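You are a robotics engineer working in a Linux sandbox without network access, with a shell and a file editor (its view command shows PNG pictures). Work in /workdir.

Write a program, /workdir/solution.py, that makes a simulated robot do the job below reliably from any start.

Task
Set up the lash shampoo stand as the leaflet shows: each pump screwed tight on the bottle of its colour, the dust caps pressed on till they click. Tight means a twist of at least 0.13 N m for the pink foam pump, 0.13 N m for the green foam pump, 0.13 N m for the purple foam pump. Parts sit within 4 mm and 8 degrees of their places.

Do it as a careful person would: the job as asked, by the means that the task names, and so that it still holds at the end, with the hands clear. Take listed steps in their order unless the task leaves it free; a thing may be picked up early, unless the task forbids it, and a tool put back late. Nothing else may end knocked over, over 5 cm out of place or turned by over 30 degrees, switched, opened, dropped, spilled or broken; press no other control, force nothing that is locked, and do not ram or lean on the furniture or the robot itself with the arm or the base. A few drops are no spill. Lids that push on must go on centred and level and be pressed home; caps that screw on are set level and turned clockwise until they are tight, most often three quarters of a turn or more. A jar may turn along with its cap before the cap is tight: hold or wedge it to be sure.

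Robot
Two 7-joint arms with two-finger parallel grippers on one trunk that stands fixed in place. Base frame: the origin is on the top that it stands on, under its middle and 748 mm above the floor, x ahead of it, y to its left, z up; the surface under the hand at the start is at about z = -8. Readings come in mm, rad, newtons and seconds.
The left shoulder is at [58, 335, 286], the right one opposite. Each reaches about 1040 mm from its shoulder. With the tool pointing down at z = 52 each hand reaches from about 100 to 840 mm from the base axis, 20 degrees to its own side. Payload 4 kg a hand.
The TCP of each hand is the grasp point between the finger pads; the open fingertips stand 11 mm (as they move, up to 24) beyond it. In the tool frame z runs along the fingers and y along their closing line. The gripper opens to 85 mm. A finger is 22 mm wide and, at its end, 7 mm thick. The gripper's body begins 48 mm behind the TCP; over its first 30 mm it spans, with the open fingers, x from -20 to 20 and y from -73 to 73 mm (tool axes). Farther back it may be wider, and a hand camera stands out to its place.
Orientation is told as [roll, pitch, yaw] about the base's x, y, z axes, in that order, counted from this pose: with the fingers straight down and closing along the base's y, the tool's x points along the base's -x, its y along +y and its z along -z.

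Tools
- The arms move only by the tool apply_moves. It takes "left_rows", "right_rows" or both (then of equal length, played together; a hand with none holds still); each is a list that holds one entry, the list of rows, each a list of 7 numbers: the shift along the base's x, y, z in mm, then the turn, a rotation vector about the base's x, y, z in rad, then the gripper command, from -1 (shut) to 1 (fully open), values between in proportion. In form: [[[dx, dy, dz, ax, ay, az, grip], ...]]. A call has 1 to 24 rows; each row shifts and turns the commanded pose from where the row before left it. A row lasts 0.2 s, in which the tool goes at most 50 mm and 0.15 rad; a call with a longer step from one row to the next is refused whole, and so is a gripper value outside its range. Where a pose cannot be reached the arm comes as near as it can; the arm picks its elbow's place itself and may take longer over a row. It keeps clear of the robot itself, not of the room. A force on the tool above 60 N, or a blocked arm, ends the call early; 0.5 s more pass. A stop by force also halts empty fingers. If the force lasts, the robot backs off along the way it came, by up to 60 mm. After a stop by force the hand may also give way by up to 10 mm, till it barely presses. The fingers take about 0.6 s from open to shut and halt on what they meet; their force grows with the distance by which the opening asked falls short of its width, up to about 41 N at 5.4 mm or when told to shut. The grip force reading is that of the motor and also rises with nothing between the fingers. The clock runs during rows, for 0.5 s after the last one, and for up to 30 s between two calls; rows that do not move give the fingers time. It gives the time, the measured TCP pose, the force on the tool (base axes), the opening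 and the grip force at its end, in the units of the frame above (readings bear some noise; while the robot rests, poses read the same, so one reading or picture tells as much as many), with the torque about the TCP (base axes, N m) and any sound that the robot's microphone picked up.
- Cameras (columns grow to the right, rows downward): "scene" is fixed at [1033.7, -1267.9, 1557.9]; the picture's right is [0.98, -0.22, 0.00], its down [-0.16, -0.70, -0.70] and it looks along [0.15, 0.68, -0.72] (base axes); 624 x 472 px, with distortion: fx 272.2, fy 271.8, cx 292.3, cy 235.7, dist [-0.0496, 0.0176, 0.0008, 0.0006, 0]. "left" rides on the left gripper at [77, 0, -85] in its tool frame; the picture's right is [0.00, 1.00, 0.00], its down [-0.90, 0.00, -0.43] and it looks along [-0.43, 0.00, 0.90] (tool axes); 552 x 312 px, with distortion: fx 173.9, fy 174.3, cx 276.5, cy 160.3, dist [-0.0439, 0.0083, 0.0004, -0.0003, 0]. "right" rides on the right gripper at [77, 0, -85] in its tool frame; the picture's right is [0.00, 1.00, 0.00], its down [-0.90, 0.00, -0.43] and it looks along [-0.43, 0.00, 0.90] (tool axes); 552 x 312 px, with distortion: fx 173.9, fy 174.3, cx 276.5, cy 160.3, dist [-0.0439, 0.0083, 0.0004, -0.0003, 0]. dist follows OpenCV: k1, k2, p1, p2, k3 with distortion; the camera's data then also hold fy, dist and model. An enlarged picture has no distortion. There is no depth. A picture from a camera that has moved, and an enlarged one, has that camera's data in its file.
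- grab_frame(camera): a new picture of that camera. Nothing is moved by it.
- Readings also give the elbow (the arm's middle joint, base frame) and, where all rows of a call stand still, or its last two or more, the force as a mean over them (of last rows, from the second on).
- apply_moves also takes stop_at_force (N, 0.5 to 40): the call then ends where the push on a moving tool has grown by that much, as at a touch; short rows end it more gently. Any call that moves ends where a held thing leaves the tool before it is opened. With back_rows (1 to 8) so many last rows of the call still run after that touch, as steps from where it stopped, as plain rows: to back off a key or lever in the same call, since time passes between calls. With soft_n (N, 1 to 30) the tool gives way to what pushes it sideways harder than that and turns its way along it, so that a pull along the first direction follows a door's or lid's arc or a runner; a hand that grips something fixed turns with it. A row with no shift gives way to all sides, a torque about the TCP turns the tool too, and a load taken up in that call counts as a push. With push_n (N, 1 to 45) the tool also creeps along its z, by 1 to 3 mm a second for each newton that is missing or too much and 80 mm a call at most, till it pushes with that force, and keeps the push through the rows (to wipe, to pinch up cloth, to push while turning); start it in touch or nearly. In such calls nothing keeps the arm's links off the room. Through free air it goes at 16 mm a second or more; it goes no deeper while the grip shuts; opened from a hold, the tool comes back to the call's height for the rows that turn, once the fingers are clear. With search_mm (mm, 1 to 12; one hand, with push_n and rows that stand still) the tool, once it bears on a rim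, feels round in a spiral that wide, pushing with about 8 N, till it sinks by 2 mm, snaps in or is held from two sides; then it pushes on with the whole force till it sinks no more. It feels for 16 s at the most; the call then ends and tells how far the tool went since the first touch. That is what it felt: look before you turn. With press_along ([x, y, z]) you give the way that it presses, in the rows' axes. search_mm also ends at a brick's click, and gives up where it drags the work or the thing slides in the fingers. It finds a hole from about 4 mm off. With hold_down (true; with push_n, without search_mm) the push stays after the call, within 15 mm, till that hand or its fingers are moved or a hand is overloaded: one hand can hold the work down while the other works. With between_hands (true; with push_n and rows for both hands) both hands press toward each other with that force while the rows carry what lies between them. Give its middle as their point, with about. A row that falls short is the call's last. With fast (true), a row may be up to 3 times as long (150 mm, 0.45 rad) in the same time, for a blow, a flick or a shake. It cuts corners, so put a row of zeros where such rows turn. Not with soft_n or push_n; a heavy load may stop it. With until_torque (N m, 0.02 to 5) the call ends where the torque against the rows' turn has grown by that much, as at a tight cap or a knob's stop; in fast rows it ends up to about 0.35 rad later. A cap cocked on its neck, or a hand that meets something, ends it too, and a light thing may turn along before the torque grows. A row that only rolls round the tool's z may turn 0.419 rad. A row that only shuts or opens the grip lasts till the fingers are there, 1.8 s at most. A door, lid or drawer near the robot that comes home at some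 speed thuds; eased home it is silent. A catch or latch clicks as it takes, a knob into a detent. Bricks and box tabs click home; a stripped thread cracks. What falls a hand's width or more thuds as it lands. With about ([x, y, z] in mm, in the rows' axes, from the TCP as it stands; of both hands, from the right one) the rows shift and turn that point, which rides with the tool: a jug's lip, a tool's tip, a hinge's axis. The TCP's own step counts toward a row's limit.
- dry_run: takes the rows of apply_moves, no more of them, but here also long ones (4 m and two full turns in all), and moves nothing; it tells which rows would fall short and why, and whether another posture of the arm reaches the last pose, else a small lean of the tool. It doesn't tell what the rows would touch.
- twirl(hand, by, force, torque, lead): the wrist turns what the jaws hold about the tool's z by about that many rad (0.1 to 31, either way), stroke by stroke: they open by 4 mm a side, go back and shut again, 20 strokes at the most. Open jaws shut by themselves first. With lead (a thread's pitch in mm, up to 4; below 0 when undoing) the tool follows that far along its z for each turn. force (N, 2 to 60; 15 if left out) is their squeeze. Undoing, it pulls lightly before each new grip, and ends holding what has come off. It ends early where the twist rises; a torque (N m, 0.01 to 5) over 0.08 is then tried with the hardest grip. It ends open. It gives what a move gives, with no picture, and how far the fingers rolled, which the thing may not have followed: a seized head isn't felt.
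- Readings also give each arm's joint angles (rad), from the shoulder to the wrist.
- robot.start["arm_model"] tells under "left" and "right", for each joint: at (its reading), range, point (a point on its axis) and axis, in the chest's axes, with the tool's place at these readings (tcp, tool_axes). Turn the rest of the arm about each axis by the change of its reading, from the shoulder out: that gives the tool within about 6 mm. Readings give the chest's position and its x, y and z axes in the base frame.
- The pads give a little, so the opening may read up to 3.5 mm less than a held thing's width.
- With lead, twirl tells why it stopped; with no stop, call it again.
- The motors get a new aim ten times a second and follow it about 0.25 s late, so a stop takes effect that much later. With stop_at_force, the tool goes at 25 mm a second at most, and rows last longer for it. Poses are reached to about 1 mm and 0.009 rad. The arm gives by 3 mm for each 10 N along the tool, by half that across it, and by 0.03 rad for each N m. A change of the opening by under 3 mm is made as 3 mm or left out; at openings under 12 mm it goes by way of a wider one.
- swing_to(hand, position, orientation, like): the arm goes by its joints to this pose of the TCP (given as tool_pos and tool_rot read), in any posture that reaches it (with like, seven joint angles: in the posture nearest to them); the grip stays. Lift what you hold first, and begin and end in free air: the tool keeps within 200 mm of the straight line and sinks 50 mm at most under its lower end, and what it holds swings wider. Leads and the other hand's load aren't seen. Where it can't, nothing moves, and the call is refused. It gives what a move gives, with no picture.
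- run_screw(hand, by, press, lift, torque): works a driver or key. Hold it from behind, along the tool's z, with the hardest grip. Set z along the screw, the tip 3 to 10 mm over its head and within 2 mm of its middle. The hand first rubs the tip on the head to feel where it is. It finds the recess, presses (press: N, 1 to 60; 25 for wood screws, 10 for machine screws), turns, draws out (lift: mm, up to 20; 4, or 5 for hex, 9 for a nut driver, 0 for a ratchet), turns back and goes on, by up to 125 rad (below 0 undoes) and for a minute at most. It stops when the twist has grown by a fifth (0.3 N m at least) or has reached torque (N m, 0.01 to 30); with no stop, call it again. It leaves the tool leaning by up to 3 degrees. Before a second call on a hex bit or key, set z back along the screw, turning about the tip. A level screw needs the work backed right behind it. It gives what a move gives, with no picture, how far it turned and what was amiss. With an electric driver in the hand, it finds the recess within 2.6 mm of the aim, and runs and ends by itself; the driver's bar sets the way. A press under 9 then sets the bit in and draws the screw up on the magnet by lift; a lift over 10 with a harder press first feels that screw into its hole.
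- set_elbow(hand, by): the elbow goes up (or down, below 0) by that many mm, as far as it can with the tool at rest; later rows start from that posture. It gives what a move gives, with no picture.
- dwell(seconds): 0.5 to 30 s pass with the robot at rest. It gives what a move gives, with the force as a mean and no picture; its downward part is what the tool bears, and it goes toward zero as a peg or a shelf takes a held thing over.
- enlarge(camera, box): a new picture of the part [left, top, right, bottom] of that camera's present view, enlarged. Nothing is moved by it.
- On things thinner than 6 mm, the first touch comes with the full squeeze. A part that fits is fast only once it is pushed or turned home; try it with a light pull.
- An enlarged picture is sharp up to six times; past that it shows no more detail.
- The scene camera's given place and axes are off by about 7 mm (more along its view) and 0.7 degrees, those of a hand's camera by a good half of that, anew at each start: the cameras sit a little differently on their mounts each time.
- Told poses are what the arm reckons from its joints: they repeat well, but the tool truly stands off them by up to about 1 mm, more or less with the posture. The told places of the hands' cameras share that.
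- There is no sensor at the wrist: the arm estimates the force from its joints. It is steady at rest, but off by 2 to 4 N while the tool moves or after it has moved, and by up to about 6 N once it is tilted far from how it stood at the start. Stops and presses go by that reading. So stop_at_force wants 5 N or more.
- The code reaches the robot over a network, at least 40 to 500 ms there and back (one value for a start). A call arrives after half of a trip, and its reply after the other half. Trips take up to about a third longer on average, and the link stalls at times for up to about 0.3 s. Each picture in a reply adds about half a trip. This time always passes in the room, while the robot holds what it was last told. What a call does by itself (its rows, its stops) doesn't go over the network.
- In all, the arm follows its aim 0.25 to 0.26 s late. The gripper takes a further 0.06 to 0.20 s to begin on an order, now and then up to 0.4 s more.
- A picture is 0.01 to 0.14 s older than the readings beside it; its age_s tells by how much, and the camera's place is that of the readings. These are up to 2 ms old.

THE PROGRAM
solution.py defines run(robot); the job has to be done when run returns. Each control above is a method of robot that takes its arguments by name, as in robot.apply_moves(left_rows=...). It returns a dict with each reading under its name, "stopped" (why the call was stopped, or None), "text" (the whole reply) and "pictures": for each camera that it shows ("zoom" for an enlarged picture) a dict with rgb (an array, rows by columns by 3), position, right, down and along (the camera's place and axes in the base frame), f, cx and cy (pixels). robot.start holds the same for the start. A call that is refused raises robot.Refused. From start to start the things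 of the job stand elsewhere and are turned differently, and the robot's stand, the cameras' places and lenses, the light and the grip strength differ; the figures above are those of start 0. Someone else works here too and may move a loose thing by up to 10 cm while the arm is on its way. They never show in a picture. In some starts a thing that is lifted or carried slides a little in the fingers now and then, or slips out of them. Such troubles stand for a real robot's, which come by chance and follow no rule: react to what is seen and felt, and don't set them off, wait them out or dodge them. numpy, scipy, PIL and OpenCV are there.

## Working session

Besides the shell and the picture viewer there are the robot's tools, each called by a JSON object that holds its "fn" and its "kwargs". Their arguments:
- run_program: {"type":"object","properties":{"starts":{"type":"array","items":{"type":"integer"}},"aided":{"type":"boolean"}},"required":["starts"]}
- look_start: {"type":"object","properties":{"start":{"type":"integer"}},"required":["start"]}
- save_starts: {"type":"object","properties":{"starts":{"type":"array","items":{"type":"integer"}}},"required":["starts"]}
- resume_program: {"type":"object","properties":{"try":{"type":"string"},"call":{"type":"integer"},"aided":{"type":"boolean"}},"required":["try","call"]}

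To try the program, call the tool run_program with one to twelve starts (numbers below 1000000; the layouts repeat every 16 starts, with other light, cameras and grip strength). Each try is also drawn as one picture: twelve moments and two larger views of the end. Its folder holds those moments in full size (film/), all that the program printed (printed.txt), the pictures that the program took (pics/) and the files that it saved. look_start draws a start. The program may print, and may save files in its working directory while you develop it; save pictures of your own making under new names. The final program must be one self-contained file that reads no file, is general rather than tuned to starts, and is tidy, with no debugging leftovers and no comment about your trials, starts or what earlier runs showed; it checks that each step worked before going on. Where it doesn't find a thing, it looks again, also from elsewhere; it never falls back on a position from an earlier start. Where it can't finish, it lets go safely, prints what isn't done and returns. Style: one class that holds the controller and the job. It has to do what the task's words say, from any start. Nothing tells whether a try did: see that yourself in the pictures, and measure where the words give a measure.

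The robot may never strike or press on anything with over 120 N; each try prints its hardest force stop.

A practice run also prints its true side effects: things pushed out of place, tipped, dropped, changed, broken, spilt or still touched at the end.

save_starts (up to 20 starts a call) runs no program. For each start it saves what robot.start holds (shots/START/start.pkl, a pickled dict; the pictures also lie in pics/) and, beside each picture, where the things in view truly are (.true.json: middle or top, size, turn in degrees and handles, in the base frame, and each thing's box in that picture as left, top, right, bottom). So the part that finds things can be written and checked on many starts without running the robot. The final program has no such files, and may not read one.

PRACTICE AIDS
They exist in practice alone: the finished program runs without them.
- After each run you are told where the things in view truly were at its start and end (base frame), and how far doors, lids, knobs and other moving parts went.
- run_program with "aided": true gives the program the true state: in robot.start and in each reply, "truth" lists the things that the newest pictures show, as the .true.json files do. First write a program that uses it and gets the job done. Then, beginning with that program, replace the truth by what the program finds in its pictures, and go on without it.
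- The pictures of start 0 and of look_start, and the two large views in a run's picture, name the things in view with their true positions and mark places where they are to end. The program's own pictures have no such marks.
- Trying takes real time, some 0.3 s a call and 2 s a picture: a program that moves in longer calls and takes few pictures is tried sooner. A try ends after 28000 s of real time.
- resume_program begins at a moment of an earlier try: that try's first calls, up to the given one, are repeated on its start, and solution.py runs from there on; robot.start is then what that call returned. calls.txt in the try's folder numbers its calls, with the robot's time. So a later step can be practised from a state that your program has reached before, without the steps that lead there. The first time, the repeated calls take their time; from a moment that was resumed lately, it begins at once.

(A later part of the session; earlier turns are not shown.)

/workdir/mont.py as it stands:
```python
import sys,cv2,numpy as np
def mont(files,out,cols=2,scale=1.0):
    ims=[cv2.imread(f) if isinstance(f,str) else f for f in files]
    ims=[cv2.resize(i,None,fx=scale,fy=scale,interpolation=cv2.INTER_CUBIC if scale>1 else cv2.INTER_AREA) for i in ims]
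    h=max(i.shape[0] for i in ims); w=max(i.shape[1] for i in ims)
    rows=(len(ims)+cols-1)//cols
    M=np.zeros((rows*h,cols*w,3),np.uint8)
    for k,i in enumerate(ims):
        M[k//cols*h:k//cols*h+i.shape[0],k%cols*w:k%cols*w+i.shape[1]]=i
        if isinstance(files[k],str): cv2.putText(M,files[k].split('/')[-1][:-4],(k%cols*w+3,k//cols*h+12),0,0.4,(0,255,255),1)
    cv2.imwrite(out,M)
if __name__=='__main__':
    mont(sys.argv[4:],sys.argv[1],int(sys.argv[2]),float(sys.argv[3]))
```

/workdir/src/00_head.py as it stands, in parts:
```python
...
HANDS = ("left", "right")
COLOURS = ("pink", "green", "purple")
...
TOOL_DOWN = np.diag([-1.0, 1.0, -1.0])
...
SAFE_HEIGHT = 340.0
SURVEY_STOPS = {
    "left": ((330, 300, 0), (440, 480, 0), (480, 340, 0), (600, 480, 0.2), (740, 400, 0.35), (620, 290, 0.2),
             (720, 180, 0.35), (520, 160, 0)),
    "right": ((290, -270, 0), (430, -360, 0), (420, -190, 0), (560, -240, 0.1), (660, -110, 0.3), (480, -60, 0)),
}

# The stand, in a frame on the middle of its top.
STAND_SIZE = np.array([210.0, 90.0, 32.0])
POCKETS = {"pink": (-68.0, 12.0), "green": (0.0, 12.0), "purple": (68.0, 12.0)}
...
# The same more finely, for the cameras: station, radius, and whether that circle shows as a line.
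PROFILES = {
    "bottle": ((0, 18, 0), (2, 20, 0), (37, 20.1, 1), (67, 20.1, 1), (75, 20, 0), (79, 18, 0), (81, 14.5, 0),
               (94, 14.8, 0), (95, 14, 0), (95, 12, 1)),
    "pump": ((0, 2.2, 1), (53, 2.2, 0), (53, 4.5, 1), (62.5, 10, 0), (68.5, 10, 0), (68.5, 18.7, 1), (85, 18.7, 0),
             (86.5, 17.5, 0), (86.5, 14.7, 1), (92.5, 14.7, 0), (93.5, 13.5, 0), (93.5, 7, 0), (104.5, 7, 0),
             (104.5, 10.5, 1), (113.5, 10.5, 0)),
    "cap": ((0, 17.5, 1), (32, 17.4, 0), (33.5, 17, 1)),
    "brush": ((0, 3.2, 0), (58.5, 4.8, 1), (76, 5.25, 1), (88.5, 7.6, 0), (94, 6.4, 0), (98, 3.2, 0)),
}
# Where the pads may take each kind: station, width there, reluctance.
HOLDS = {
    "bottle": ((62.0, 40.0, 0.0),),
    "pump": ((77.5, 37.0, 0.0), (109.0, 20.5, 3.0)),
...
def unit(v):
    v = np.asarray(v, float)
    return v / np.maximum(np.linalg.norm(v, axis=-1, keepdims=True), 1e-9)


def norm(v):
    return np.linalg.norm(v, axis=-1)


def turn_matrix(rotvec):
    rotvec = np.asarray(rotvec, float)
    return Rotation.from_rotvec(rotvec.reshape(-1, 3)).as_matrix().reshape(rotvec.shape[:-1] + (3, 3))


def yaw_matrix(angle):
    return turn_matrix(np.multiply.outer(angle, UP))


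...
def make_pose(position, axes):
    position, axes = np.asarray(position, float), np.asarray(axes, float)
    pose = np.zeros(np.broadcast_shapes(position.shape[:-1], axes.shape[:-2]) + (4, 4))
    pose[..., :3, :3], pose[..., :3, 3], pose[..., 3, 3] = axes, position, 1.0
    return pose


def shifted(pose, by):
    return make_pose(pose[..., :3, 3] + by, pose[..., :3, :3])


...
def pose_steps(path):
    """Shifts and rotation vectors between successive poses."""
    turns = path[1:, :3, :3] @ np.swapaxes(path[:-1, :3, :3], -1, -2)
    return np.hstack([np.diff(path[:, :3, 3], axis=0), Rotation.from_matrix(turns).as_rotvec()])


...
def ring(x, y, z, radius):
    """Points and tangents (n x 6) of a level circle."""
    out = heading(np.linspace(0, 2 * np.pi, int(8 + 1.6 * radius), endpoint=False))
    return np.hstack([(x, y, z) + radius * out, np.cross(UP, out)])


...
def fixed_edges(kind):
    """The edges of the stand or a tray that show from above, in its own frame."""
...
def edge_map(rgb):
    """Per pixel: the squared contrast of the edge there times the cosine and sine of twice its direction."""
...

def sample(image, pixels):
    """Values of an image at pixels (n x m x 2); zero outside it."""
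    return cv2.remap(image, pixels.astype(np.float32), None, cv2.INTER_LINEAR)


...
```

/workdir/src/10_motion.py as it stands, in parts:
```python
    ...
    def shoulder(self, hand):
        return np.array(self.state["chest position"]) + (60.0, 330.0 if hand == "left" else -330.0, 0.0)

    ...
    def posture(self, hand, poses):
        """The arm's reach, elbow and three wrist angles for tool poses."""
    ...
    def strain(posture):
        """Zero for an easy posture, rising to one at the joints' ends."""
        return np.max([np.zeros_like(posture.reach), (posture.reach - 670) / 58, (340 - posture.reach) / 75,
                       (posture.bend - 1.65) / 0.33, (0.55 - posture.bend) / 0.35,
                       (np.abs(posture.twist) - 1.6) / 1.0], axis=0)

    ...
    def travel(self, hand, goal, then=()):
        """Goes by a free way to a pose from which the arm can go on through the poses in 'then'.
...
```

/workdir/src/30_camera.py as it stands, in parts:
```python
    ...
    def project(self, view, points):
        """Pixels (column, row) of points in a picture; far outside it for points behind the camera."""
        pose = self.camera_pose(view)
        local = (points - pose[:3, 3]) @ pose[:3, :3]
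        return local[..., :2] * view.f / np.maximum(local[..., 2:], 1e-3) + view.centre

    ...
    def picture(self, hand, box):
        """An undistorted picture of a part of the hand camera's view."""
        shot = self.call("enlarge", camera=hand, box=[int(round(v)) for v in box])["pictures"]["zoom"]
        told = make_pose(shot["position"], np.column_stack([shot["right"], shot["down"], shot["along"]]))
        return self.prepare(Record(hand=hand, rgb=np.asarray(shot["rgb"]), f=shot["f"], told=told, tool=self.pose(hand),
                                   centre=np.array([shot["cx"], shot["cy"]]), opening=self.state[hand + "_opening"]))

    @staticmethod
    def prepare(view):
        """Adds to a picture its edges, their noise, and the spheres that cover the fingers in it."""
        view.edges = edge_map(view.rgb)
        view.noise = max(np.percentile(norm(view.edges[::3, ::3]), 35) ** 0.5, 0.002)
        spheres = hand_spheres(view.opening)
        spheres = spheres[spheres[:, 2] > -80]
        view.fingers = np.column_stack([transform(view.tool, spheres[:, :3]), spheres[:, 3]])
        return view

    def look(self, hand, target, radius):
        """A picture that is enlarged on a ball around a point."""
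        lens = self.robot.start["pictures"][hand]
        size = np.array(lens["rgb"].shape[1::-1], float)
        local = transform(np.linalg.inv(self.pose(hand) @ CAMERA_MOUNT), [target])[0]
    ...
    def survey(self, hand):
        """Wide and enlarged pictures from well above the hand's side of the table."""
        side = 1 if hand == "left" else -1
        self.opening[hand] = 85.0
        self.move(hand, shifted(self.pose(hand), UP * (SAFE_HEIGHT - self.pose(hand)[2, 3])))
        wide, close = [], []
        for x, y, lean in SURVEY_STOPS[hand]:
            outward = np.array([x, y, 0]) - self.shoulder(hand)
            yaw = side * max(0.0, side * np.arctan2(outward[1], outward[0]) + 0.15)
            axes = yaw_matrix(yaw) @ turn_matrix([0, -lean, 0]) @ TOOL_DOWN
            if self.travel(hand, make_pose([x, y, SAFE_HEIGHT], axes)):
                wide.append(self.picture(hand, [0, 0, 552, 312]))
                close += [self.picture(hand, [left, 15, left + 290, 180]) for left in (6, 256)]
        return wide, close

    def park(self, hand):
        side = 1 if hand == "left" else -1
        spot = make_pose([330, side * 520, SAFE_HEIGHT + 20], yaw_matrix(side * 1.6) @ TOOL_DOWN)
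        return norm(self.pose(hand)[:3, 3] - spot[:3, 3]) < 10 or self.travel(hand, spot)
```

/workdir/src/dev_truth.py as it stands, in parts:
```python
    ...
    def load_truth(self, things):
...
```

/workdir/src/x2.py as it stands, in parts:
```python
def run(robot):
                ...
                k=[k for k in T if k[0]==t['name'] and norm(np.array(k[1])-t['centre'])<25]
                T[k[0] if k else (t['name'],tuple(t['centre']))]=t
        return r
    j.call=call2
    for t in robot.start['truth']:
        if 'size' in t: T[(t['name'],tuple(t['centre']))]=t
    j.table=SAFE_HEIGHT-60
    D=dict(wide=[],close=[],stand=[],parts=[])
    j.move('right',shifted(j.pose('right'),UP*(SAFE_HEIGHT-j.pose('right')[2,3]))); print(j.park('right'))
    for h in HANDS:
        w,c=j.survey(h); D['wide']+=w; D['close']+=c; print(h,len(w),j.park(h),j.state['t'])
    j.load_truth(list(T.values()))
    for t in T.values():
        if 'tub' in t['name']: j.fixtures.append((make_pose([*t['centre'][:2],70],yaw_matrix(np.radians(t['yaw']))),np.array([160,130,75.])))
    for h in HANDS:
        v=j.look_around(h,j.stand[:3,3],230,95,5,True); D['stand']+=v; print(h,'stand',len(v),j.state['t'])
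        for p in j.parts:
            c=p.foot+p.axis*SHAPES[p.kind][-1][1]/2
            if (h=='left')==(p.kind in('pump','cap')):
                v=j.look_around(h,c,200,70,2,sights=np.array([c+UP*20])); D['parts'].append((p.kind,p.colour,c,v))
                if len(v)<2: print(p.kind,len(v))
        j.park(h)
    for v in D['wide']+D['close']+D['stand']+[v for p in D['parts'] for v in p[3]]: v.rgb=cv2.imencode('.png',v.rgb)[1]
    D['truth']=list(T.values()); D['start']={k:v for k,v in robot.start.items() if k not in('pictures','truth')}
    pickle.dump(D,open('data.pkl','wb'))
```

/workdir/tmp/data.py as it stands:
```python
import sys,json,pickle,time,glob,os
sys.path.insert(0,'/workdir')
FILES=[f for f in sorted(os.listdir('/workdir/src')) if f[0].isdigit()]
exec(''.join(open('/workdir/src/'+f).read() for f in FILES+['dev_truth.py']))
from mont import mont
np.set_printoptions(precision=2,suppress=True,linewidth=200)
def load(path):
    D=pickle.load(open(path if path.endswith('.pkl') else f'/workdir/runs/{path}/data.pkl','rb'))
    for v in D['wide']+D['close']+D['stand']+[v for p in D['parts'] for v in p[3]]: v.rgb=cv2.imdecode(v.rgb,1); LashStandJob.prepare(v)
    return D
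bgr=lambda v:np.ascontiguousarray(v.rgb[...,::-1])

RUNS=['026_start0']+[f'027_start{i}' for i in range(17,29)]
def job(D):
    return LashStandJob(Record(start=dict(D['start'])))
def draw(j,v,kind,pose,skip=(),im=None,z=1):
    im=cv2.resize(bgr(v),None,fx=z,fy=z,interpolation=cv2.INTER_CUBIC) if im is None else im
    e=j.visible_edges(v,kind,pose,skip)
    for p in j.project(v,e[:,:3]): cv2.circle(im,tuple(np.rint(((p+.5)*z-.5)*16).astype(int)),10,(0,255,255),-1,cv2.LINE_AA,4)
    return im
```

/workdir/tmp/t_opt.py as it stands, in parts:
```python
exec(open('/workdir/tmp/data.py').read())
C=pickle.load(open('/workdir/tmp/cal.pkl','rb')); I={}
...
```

```bash
cd /workdir && python3 - <<'E'
s=open('src/00_head.py').read()
a=s.index('PROFILES = {'); b=s.index('# Where the pads may take')
s=s[:a]+'''PROFILES = {
    "bottle": ((0, 18, 0), (2, 19.8, 0), (37, 20.1, 1), (67, 20.1, 1), (75.3, 19.8, 0), (79, 18.3, 0), (81, 14.3, 0),
               (95, 14.7, 0), (95, 11.8, 1)),
    "pump": ((0, 2.2, 1), (53, 2.3, 0), (53, 4.3, 1), (62.5, 10, 0), (68.5, 10, 0), (68.5, 18.5, 1), (85, 18.7, 0),
             (86, 17.9, 0), (86, 14.8, 1), (92.2, 14.7, 0), (93, 13.6, 0), (93, 7, 0), (104.7, 7, 0),
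             (104.7, 10.3, 1), (113.8, 10.4, 0)),
    "cap": ((0, 17.3, 1), (33.2, 17.1, 1)),
    "brush": ((0, 3.2, 0), (58, 4.8, 1), (75.7, 5.2, 1), (88.7, 7.6, 0), (94, 7, 0), (98, 3.2, 0)),
}
# The hue of each colour, as the angle of (red, blue) against green.
HUES = {"pink": 0.1, "green": -2.25, "purple": 0.95}
'''+s[b:]
s=s.replace('''# The stand, in a frame''','''# Maps of the table top cover these x and y.
MAP_CELL = 2.0
MAP_X, MAP_Y = np.arange(40, 1120, MAP_CELL), np.arange(-560, 860, MAP_CELL)

# The stand, in a frame''')
s=s.replace('''def sample(image''','''def colour_map(rgb):
    """Per pixel: how much it looks like each of the colours, from 0 to 1."""
    red, green, blue = cv2.split(np.log(cv2.blur(rgb, (3, 3)).astype(np.float32) + 10))
    strength, hue = cv2.cartToPolar(red - green, blue - green)
    vivid = np.clip((strength - 0.18) / 0.14, 0, 1)
    return np.dstack([vivid * np.clip((np.cos(hue - HUES[colour]) - 0.85) / 0.09, 0, 1) for colour in COLOURS])


def peaks(scores, apart, count):
    """Row and column of the highest local tops of a map."""
    tops = np.argwhere((scores == ndimage.maximum_filter(scores, int(2 * apart / MAP_CELL))) & (scores > 0))
    return tops[np.argsort(-scores[tuple(tops.T)])[:count]]


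def sample(image''')
open('src/00_head.py','w').write(s)
s=open('src/30_camera.py').read()
s=s.replace('''    @staticmethod
    def prepare(view):
        """Adds to a picture its edges, their noise, and the spheres that cover the fingers in it."""''','''    def prepare(self, view):
        """Adds to a picture its edges, their noise, and where the fingers are in it."""''')
s=s.replace('''spheres[:, 3]])
        return view
''','''spheres[:, 3]])
        view.clear = np.pad(np.ones(np.subtract(view.rgb.shape[:2], 8), np.float32), 4)
        for sphere, pixel in zip(view.fingers, self.project(view, view.fingers[:, :3])):
            radius = view.f * (1.2 * sphere[3] + 3) / ((sphere[:3] - view.told[:3, 3]) @ view.told[:3, 2])
            cv2.circle(view.clear, [int(v) for v in pixel], int(radius), 0, -1)
        return view
''')
open('src/30_camera.py','w').write(s)
s=open('tmp/data.py').read()
s=s.replace("LashStandJob.prepare(v)","job(D).prepare(v)")
open('tmp/data.py','w').write(s)
E
cat > src/40_find.py <<'E'
    # ------------------------------------------------------------------ finding things

    def overhead(self, views, z, colours=False):
        """A map of the edges, or the colours, that the pictures agree on in the level plane at z."""
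        grid = np.dstack([*np.meshgrid(MAP_X, MAP_Y), np.full((len(MAP_Y), len(MAP_X)), z)])
        total, weights = np.zeros(grid.shape[:2] + (3 if colours else 2,), np.float32), np.zeros(grid.shape[:2], np.float32)
        for view in views:
            rows, columns = np.nonzero(sample(view.clear, self.project(view, grid[::8, ::8])))
            if len(rows) == 0:
                continue
            window = tuple(slice(max(8 * k.min() - 8, 0), 8 * k.max() + 8) for k in (rows, columns))
            pixels = self.project(view, grid[window])
            weight = sample(view.clear, pixels) * unit(view.told[:3, 3] - grid[window])[..., 2] ** 3
            if colours:
                layers = sample(colour_map(view.rgb), pixels)
            else:
                layers = edge_map(sample(view.rgb, pixels))
                layers /= norm(layers)[..., None] + (4 * view.noise) ** 2
            total[window] += weight[..., None] * layers
            weights[window] += weight
        return total / (weights[..., None] + 0.6)

    def sweep(self, views, edges, yaws, count, blur=0.5):
        """The level poses on the table at which the pictures show a set of edges best."""
        reach = int(norm(edges[:, :2]).max() / MAP_CELL) + 2
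        scores = np.zeros((len(yaws), len(MAP_Y), len(MAP_X)), np.float32)
        for height in np.unique(edges[:, 2]):
            layers = cv2.split(cv2.GaussianBlur(self.overhead(views, self.table + height), (0, 0), blur))
            level = edges[edges[:, 2] == height]
            for score, yaw in zip(scores, yaws):
                cells = np.rint(level[:, :3] @ yaw_matrix(yaw).T / MAP_CELL).astype(int) + reach
                angle = 2 * (np.arctan2(level[:, 4], level[:, 3]) + yaw)
                for layer, weights in zip(layers, (np.cos(angle), np.sin(angle))):
                    kernel = np.zeros((2 * reach + 1,) * 2, np.float32)
                    np.add.at(kernel, (cells[:, 1], cells[:, 0]), weights / len(edges))
                    score += cv2.filter2D(layer, -1, kernel, borderType=cv2.BORDER_CONSTANT)
        self.dbg = scores.max(0)
        return [make_pose([MAP_X[column], MAP_Y[row], self.table], yaw_matrix(yaws[scores[:, row, column].argmax()]))
                for row, column in peaks(scores.max(0), 20, count)]

E
cat > tmp/t_find.py <<'E'
exec(open('/workdir/tmp/data.py').read())
C=pickle.load(open('/workdir/tmp/cal.pkl','rb')); ims=[]
def val(j,p): return round(float(j.dbg[int((p[1,3]-MAP_Y[0])/2),int((p[0,3]-MAP_X[0])/2)]),2)
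for r in RUNS:
    D=load(r); j=job(D); j.load_truth(D['truth']); T=j.stand; P=j.parts; j.parts=[]; j.fixtures=[]; j.stand=None; j.table=-5
    t=time.time(); S=j.sweep(D['close'],fixed_edges('stand')+(0,0,32,0,0,0),np.radians(np.arange(0,360,5)),3,1.2)
    print(r,'stand %.1fs'%(time.time()-t),pose_steps(np.array([T,S[0]]))[0][[0,1,5]],[val(j,p) for p in S])
    j.camera_error,j.stand=C[r]; j.table=j.stand[2,3]-32
    for k in('pump tray','bottle tray'):
        t=time.time(); S=j.sweep(D['close'],fixed_edges(k),np.radians(np.arange(0,360,3)),3,1.2); q=[q for q in D['truth'] if q['name']==k][0]
        print('  ',k,'%.1fs'%(time.time()-t),S[0][:2,3]-q['centre'][:2],round((np.degrees(np.arctan2(S[0][1,0],S[0][0,0]))-q['yaw']+180)%360-180),[val(j,p) for p in S])
    t=time.time(); S=j.sweep(D['close'],ring(0,0,36.5,17),[0.],14); caps=np.array([p.foot[:2] for p in P if p.kind=='cap'])
    print('   caps %.1fs'%(time.time()-t),[(val(j,p),'*' if norm(caps-p[:2,3]).min()<5 else '') for p in S])
    if r[-2:] in('18','21','24'):
        e=j.overhead(D['close'],j.table+36.5); ims.append(np.uint8(np.clip(np.dstack([norm(e)]*3)*400,0,255)))
        ims.append(np.uint8(255*j.overhead(D['close'],j.table+22,True)[...,::-1]))
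mont(ims,'/workdir/tmp/m.png',3,.9)
E
python3 tmp/t_find.py
```

```text
026_start0 stand 3.4s [ 4.   -1.   -0.02] [0.58, 0.36, 0.36]
   pump tray 6.8s [-1.  0.] 0 [0.57, 0.46, 0.32]
   bottle tray 7.1s [346. 439.] 179 [0.53, 0.51, 0.3]
   caps 0.4s [(0.58, ''), (0.56, ''), (0.55, ''), (0.43, ''), (0.41, '*'), (0.41, '*'), (0.4, ''), (0.37, '*'), (0.36, ''), (0.36, ''), (0.35, ''), (0.35, ''), (0.31, ''), (0.31, '')]
027_start17 stand 3.3s [ 11.   -11.     0.02] [0.44, 0.27, 0.24]
   pump tray 7.0s [-1. -3.] 2 [0.5, 0.43, 0.33]
   bottle tray 7.2s [-1.  0.] 1 [0.5, 0.47, 0.3]
   caps 0.4s [(0.57, ''), (0.54, ''), (0.53, ''), (0.52, ''), (0.4, '*'), (0.38, ''), (0.35, ''), (0.34, '*'), (0.34, ''), (0.33, '*'), (0.33, ''), (0.29, ''), (0.29, ''), (0.28, '')]
027_start18 stand 3.4s [ 1.    1.   -0.02] [0.63, 0.37, 0.36]
   pump tray 7.0s [-4.  2.] 0 [0.49, 0.48, 0.32]
   bottle tray 6.9s [1. 1.] 0 [0.51, 0.46, 0.27]
   caps 0.4s [(0.56, ''), (0.53, ''), (0.52, ''), (0.51, ''), (0.5, '*'), (0.43, ''), (0.42, '*'), (0.39, ''), (0.35, ''), (0.33, ''), (0.32, ''), (0.32, '*'), (0.31, ''), (0.31, '')]
027_start19 stand 3.5s [-2.   -2.    0.03] [0.48, 0.31, 0.29]
   pump tray 7.0s [ 0. -2.] -1 [0.55, 0.47, 0.31]
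   bottle tray 6.8s [0. 2.] 0 [0.51, 0.49, 0.3]
   caps 0.4s [(0.58, ''), (0.57, ''), (0.54, ''), (0.53, '*'), (0.49, '*'), (0.48, ''), (0.48, '*'), (0.38, ''), (0.38, ''), (0.36, ''), (0.35, ''), (0.35, ''), (0.34, ''), (0.33, '')]
027_start20 stand 3.3s [ 2.   -8.    0.03] [0.36, 0.23, 0.22]
   pump tray 7.3s [3. 0.] 0 [0.58, 0.57, 0.42]
   bottle tray 7.1s [-3.  1.] -1 [0.61, 0.54, 0.36]
   caps 0.4s [(0.56, ''), (0.53, ''), (0.5, ''), (0.47, ''), (0.46, '*'), (0.45, ''), (0.44, '*'), (0.41, ''), (0.41, ''), (0.4, '*'), (0.39, ''), (0.35, ''), (0.32, ''), (0.3, '')]
027_start21 stand 3.5s [-2.    3.    0.03] [0.43, 0.27, 0.26]
   pump tray 6.8s [2. 0.] 0 [0.5, 0.46, 0.33]
   bottle tray 6.9s [-1.  3.] 1 [0.5, 0.46, 0.3]
   caps 0.4s [(0.45, ''), (0.45, ''), (0.44, ''), (0.42, '*'), (0.38, ''), (0.37, '*'), (0.36, ''), (0.35, ''), (0.34, '*'), (0.33, ''), (0.32, ''), (0.31, ''), (0.29, ''), (0.26, '')]
027_start22 stand 3.4s [ 0.   -1.   -0.03] [0.42, 0.28, 0.24]
   pump tray 6.8s [-3.  1.] 0 [0.52, 0.47, 0.35]
   bottle tray 7.4s [-3.  6.] 1 [0.55, 0.49, 0.34]
   caps 0.4s [(0.56, ''), (0.56, ''), (0.54, ''), (0.43, ''), (0.41, '*'), (0.4, '*'), (0.38, ''), (0.37, ''), (0.34, ''), (0.33, ''), (0.33, ''), (0.31, ''), (0.3, ''), (0.29, '')]
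027_start23 stand 3.5s [ 0. -2. -0.] [0.56, 0.4, 0.33]
   pump tray 7.1s [  71. -582.] 169 [0.54, 0.5, 0.34]
   bottle tray 7.0s [-2.  0.] 0 [0.54, 0.45, 0.33]
   caps 0.4s [(0.53, ''), (0.52, ''), (0.48, ''), (0.48, ''), (0.47, '*'), (0.43, '*'), (0.41, ''), (0.41, '*'), (0.34, ''), (0.33, ''), (0.32, ''), (0.32, ''), (0.31, ''), (0.31, '')]
027_start24 stand 3.5s [-2. -8.  0.] [0.37, 0.27, 0.23]
   pump tray 7.3s [ 1. -2.] 1 [0.5, 0.35, 0.27]
   bottle tray 6.9s [415. 433.] 0 [0.46, 0.41, 0.34]
   caps 0.4s [(0.57, ''), (0.56, ''), (0.54, ''), (0.5, ''), (0.48, '*'), (0.48, '*'), (0.45, ''), (0.42, ''), (0.39, '*'), (0.33, ''), (0.3, ''), (0.29, ''), (0.28, ''), (0.27, '')]
027_start25 stand 3.4s [ 0.    4.   -0.02] [0.59, 0.36, 0.36]
   pump tray 7.0s [-2. -1.] -1 [0.48, 0.46, 0.36]
   bottle tray 7.0s [-4.  1.] 1 [0.5, 0.44, 0.3]
   caps 0.4s [(0.56, ''), (0.53, ''), (0.51, ''), (0.48, ''), (0.42, '*'), (0.42, ''), (0.37, ''), (0.36, '*'), (0.35, ''), (0.31, ''), (0.31, ''), (0.31, '*'), (0.29, ''), (0.29, '')]
027_start26 stand 3.5s [ 6.   -2.   -0.02] [0.57, 0.36, 0.35]
   pump tray 7.1s [ 0. -1.] 0 [0.47, 0.47, 0.3]
   bottle tray 6.8s [-2.  3.] -1 [0.5, 0.42, 0.25]
   caps 0.4s [(0.58, ''), (0.56, ''), (0.56, ''), (0.51, ''), (0.38, ''), (0.36, '*'), (0.36, ''), (0.35, ''), (0.33, '*'), (0.31, ''), (0.31, ''), (0.3, ''), (0.3, ''), (0.29, '*')]
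027_start27 stand 3.5s [ 0.   -1.   -0.02] [0.47, 0.3, 0.27]
   pump tray 7.0s [ 0. -2.] 0 [0.52, 0.48, 0.32]
   bottle tray 7.1s [-2.  1.] -1 [0.56, 0.47, 0.29]
   caps 0.4s [(0.57, ''), (0.54, ''), (0.52, ''), (0.5, ''), (0.5, '*'), (0.46, ''), (0.4, ''), (0.39, '*'), (0.35, '*'), (0.34, ''), (0.34, ''), (0.33, ''), (0.3, ''), (0.28, '')]
027_start28 stand 3.5s [ 2.   -2.    0.03] [0.53, 0.39, 0.33]
   pump tray 6.9s [-3. -1.] 1 [0.47, 0.46, 0.28]
   bottle tray 6.9s [0. 2.] 0 [0.54, 0.44, 0.28]
   caps 0.4s [(0.57, ''), (0.55, ''), (0.51, ''), (0.49, ''), (0.46, ''), (0.41, '*'), (0.35, '*'), (0.34, ''), (0.34, ''), (0.33, ''), (0.32, ''), (0.3, ''), (0.29, ''), (0.29, '')]
```

View /workdir/tmp/m.png

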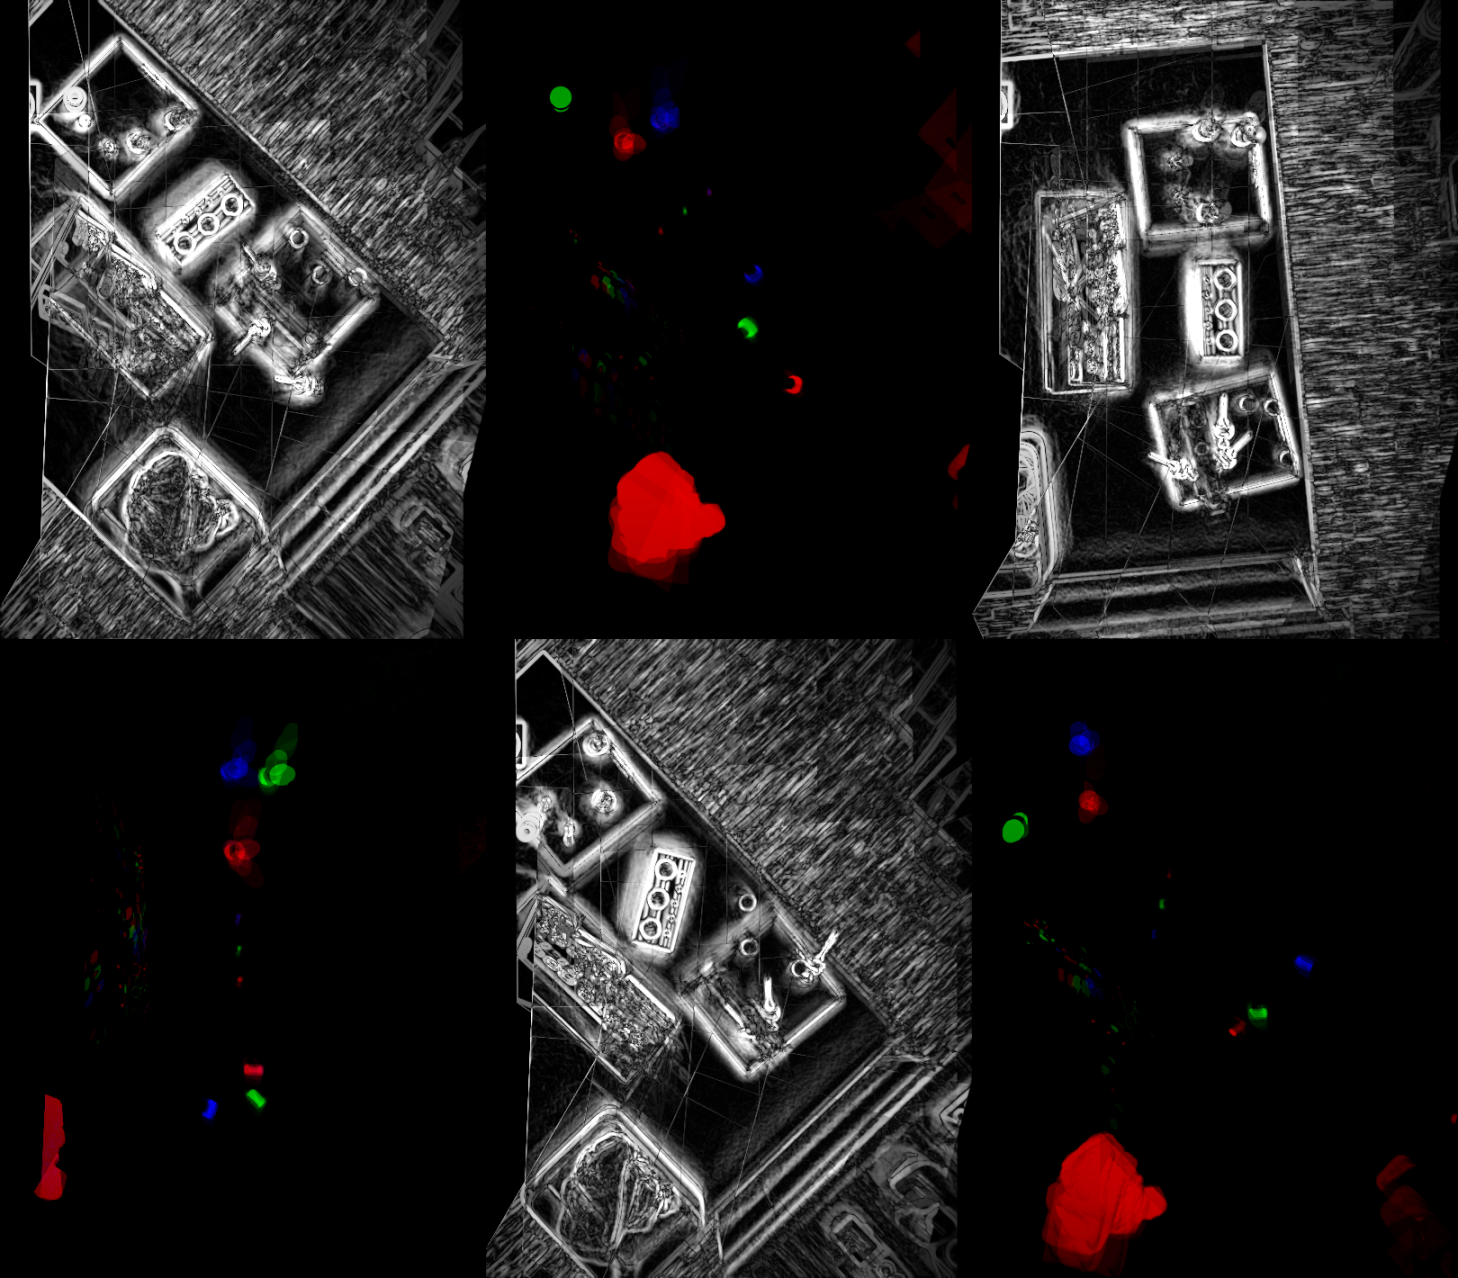

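```bash
cd /workdir && python3 - <<'E'
s=open('src/00_head.py').read()
a=s.index('SURVEY_STOPS = {'); b=s.index('# Maps of the table top')
s=s[:a]+'''SURVEY_STOPS = {
    "left": ((330, 300, 0), (440, 480, 0), (480, 340, 0), (600, 480, 0.2), (740, 400, 0.35), (620, 290, 0.2),
             (720, 180, 0.35), (520, 160, 0)),
    "right": ((230, -390, 0), (250, -250, 0), (400, -380, 0), (400, -190, -0.1), (560, -240, 0.1), (660, -110, 0.3),
              (480, -60, 0), (330, -70, 0)),
}

'''+s[b:]
open('src/00_head.py','w').write(s)
s=open('src/30_camera.py').read()
s=s.replace('''        """Wide and enlarged pictures from well above the hand's side of the table."""''','''        """Pairs of wide pictures, and enlarged ones, from well above the hand's side of the table."""''')
s=s.replace('''        wide, close = [], []
''','''        pairs, close = [], []
''')
s=s.replace('''            if self.travel(hand, make_pose([x, y, SAFE_HEIGHT], axes)):
                wide.append(self.picture(hand, [0, 0, 552, 312]))
                close += [self.picture(hand, [left, 15, left + 290, 180]) for left in (6, 256)]
        return wide, close
''','''            stop, pair = make_pose([x, y, SAFE_HEIGHT], axes), []
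            for shift, left in ((-22, 6), (22, 256)):
                if self.travel(hand, shifted(stop, shift * axes[:, 1])):
                    pair.append(self.picture(hand, [0, 0, 552, 312]))
                    close.append(self.picture(hand, [left, 15, left + 290, 180]))
            pairs += [pair] if len(pair) == 2 else []
        return pairs, close
''')
open('src/30_camera.py','w').write(s)
s=open('src/x2.py').read()
s=s.replace("D['wide']+=w;","D['wide']+=sum(w,[]);")
a=s.index("        for p in j.parts:"); b=s.index("        j.park(h)\n    for v")
s=s[:a]+s[b:]
s=s.replace("v.rgb=cv2.imencode('.png',v.rgb)[1]","v.rgb=cv2.imencode('.png',v.rgb)[1]; v.edges=v.clear=None")
s=s.replace("print(h,len(w),j.park(h),j.state['t'])","j.park(h)").replace("; print(h,'stand',len(v),j.state['t'])","").replace("print(j.park('right'))","j.park('right')")
s+="    print(len(D['wide']),len(D['stand']),j.state['t'])\n"
open('src/x2.py','w').write(s)
E
./build.sh 00_head.py 10_motion.py 20_grasp.py 30_camera.py dev_truth.py x2.py
python3 - <<'E'
exec(open('/workdir/tmp/data.py').read())
D=pickle.load(open('/workdir/runs/026_start0/data.pkl','rb')); j=job(D)
for hand in HANDS:
    side = 1 if hand == "left" else -1
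    for x, y, lean in SURVEY_STOPS[hand]:
        outward = np.array([x, y, 0]) - j.shoulder(hand)
        yaw = side * max(0.0, side * np.arctan2(outward[1], outward[0]) + 0.15)
        axes = yaw_matrix(yaw) @ turn_matrix([0, -lean, 0]) @ TOOL_DOWN
        p=j.posture(hand,make_pose([x,y,SAFE_HEIGHT],axes)); print(hand,x,y,round(float(j.strain(p)),2),round(p.reach),round(p.bend,2))
E
```

```text
left 330 300 0.0 454 1.42
left 440 480 0.0 547 1.46
left 480 340 0.0 556 1.47
left 600 480 0.0 615 1.35
left 740 400 0.07 674 1.32
left 620 290 0.0 615 1.35
left 720 180 0.0 670 1.32
left 520 160 0.0 611 1.54
right 230 -390 0.0 406 1.48
right 250 -250 0.0 418 1.46
right 400 -380 0.0 501 1.43
right 400 -190 0.0 537 1.53
right 560 -240 0.0 600 1.43
right 660 -110 0.0 655 1.36
right 480 -60 0.0 618 1.55
right 330 -70 0.0 522 1.44
```

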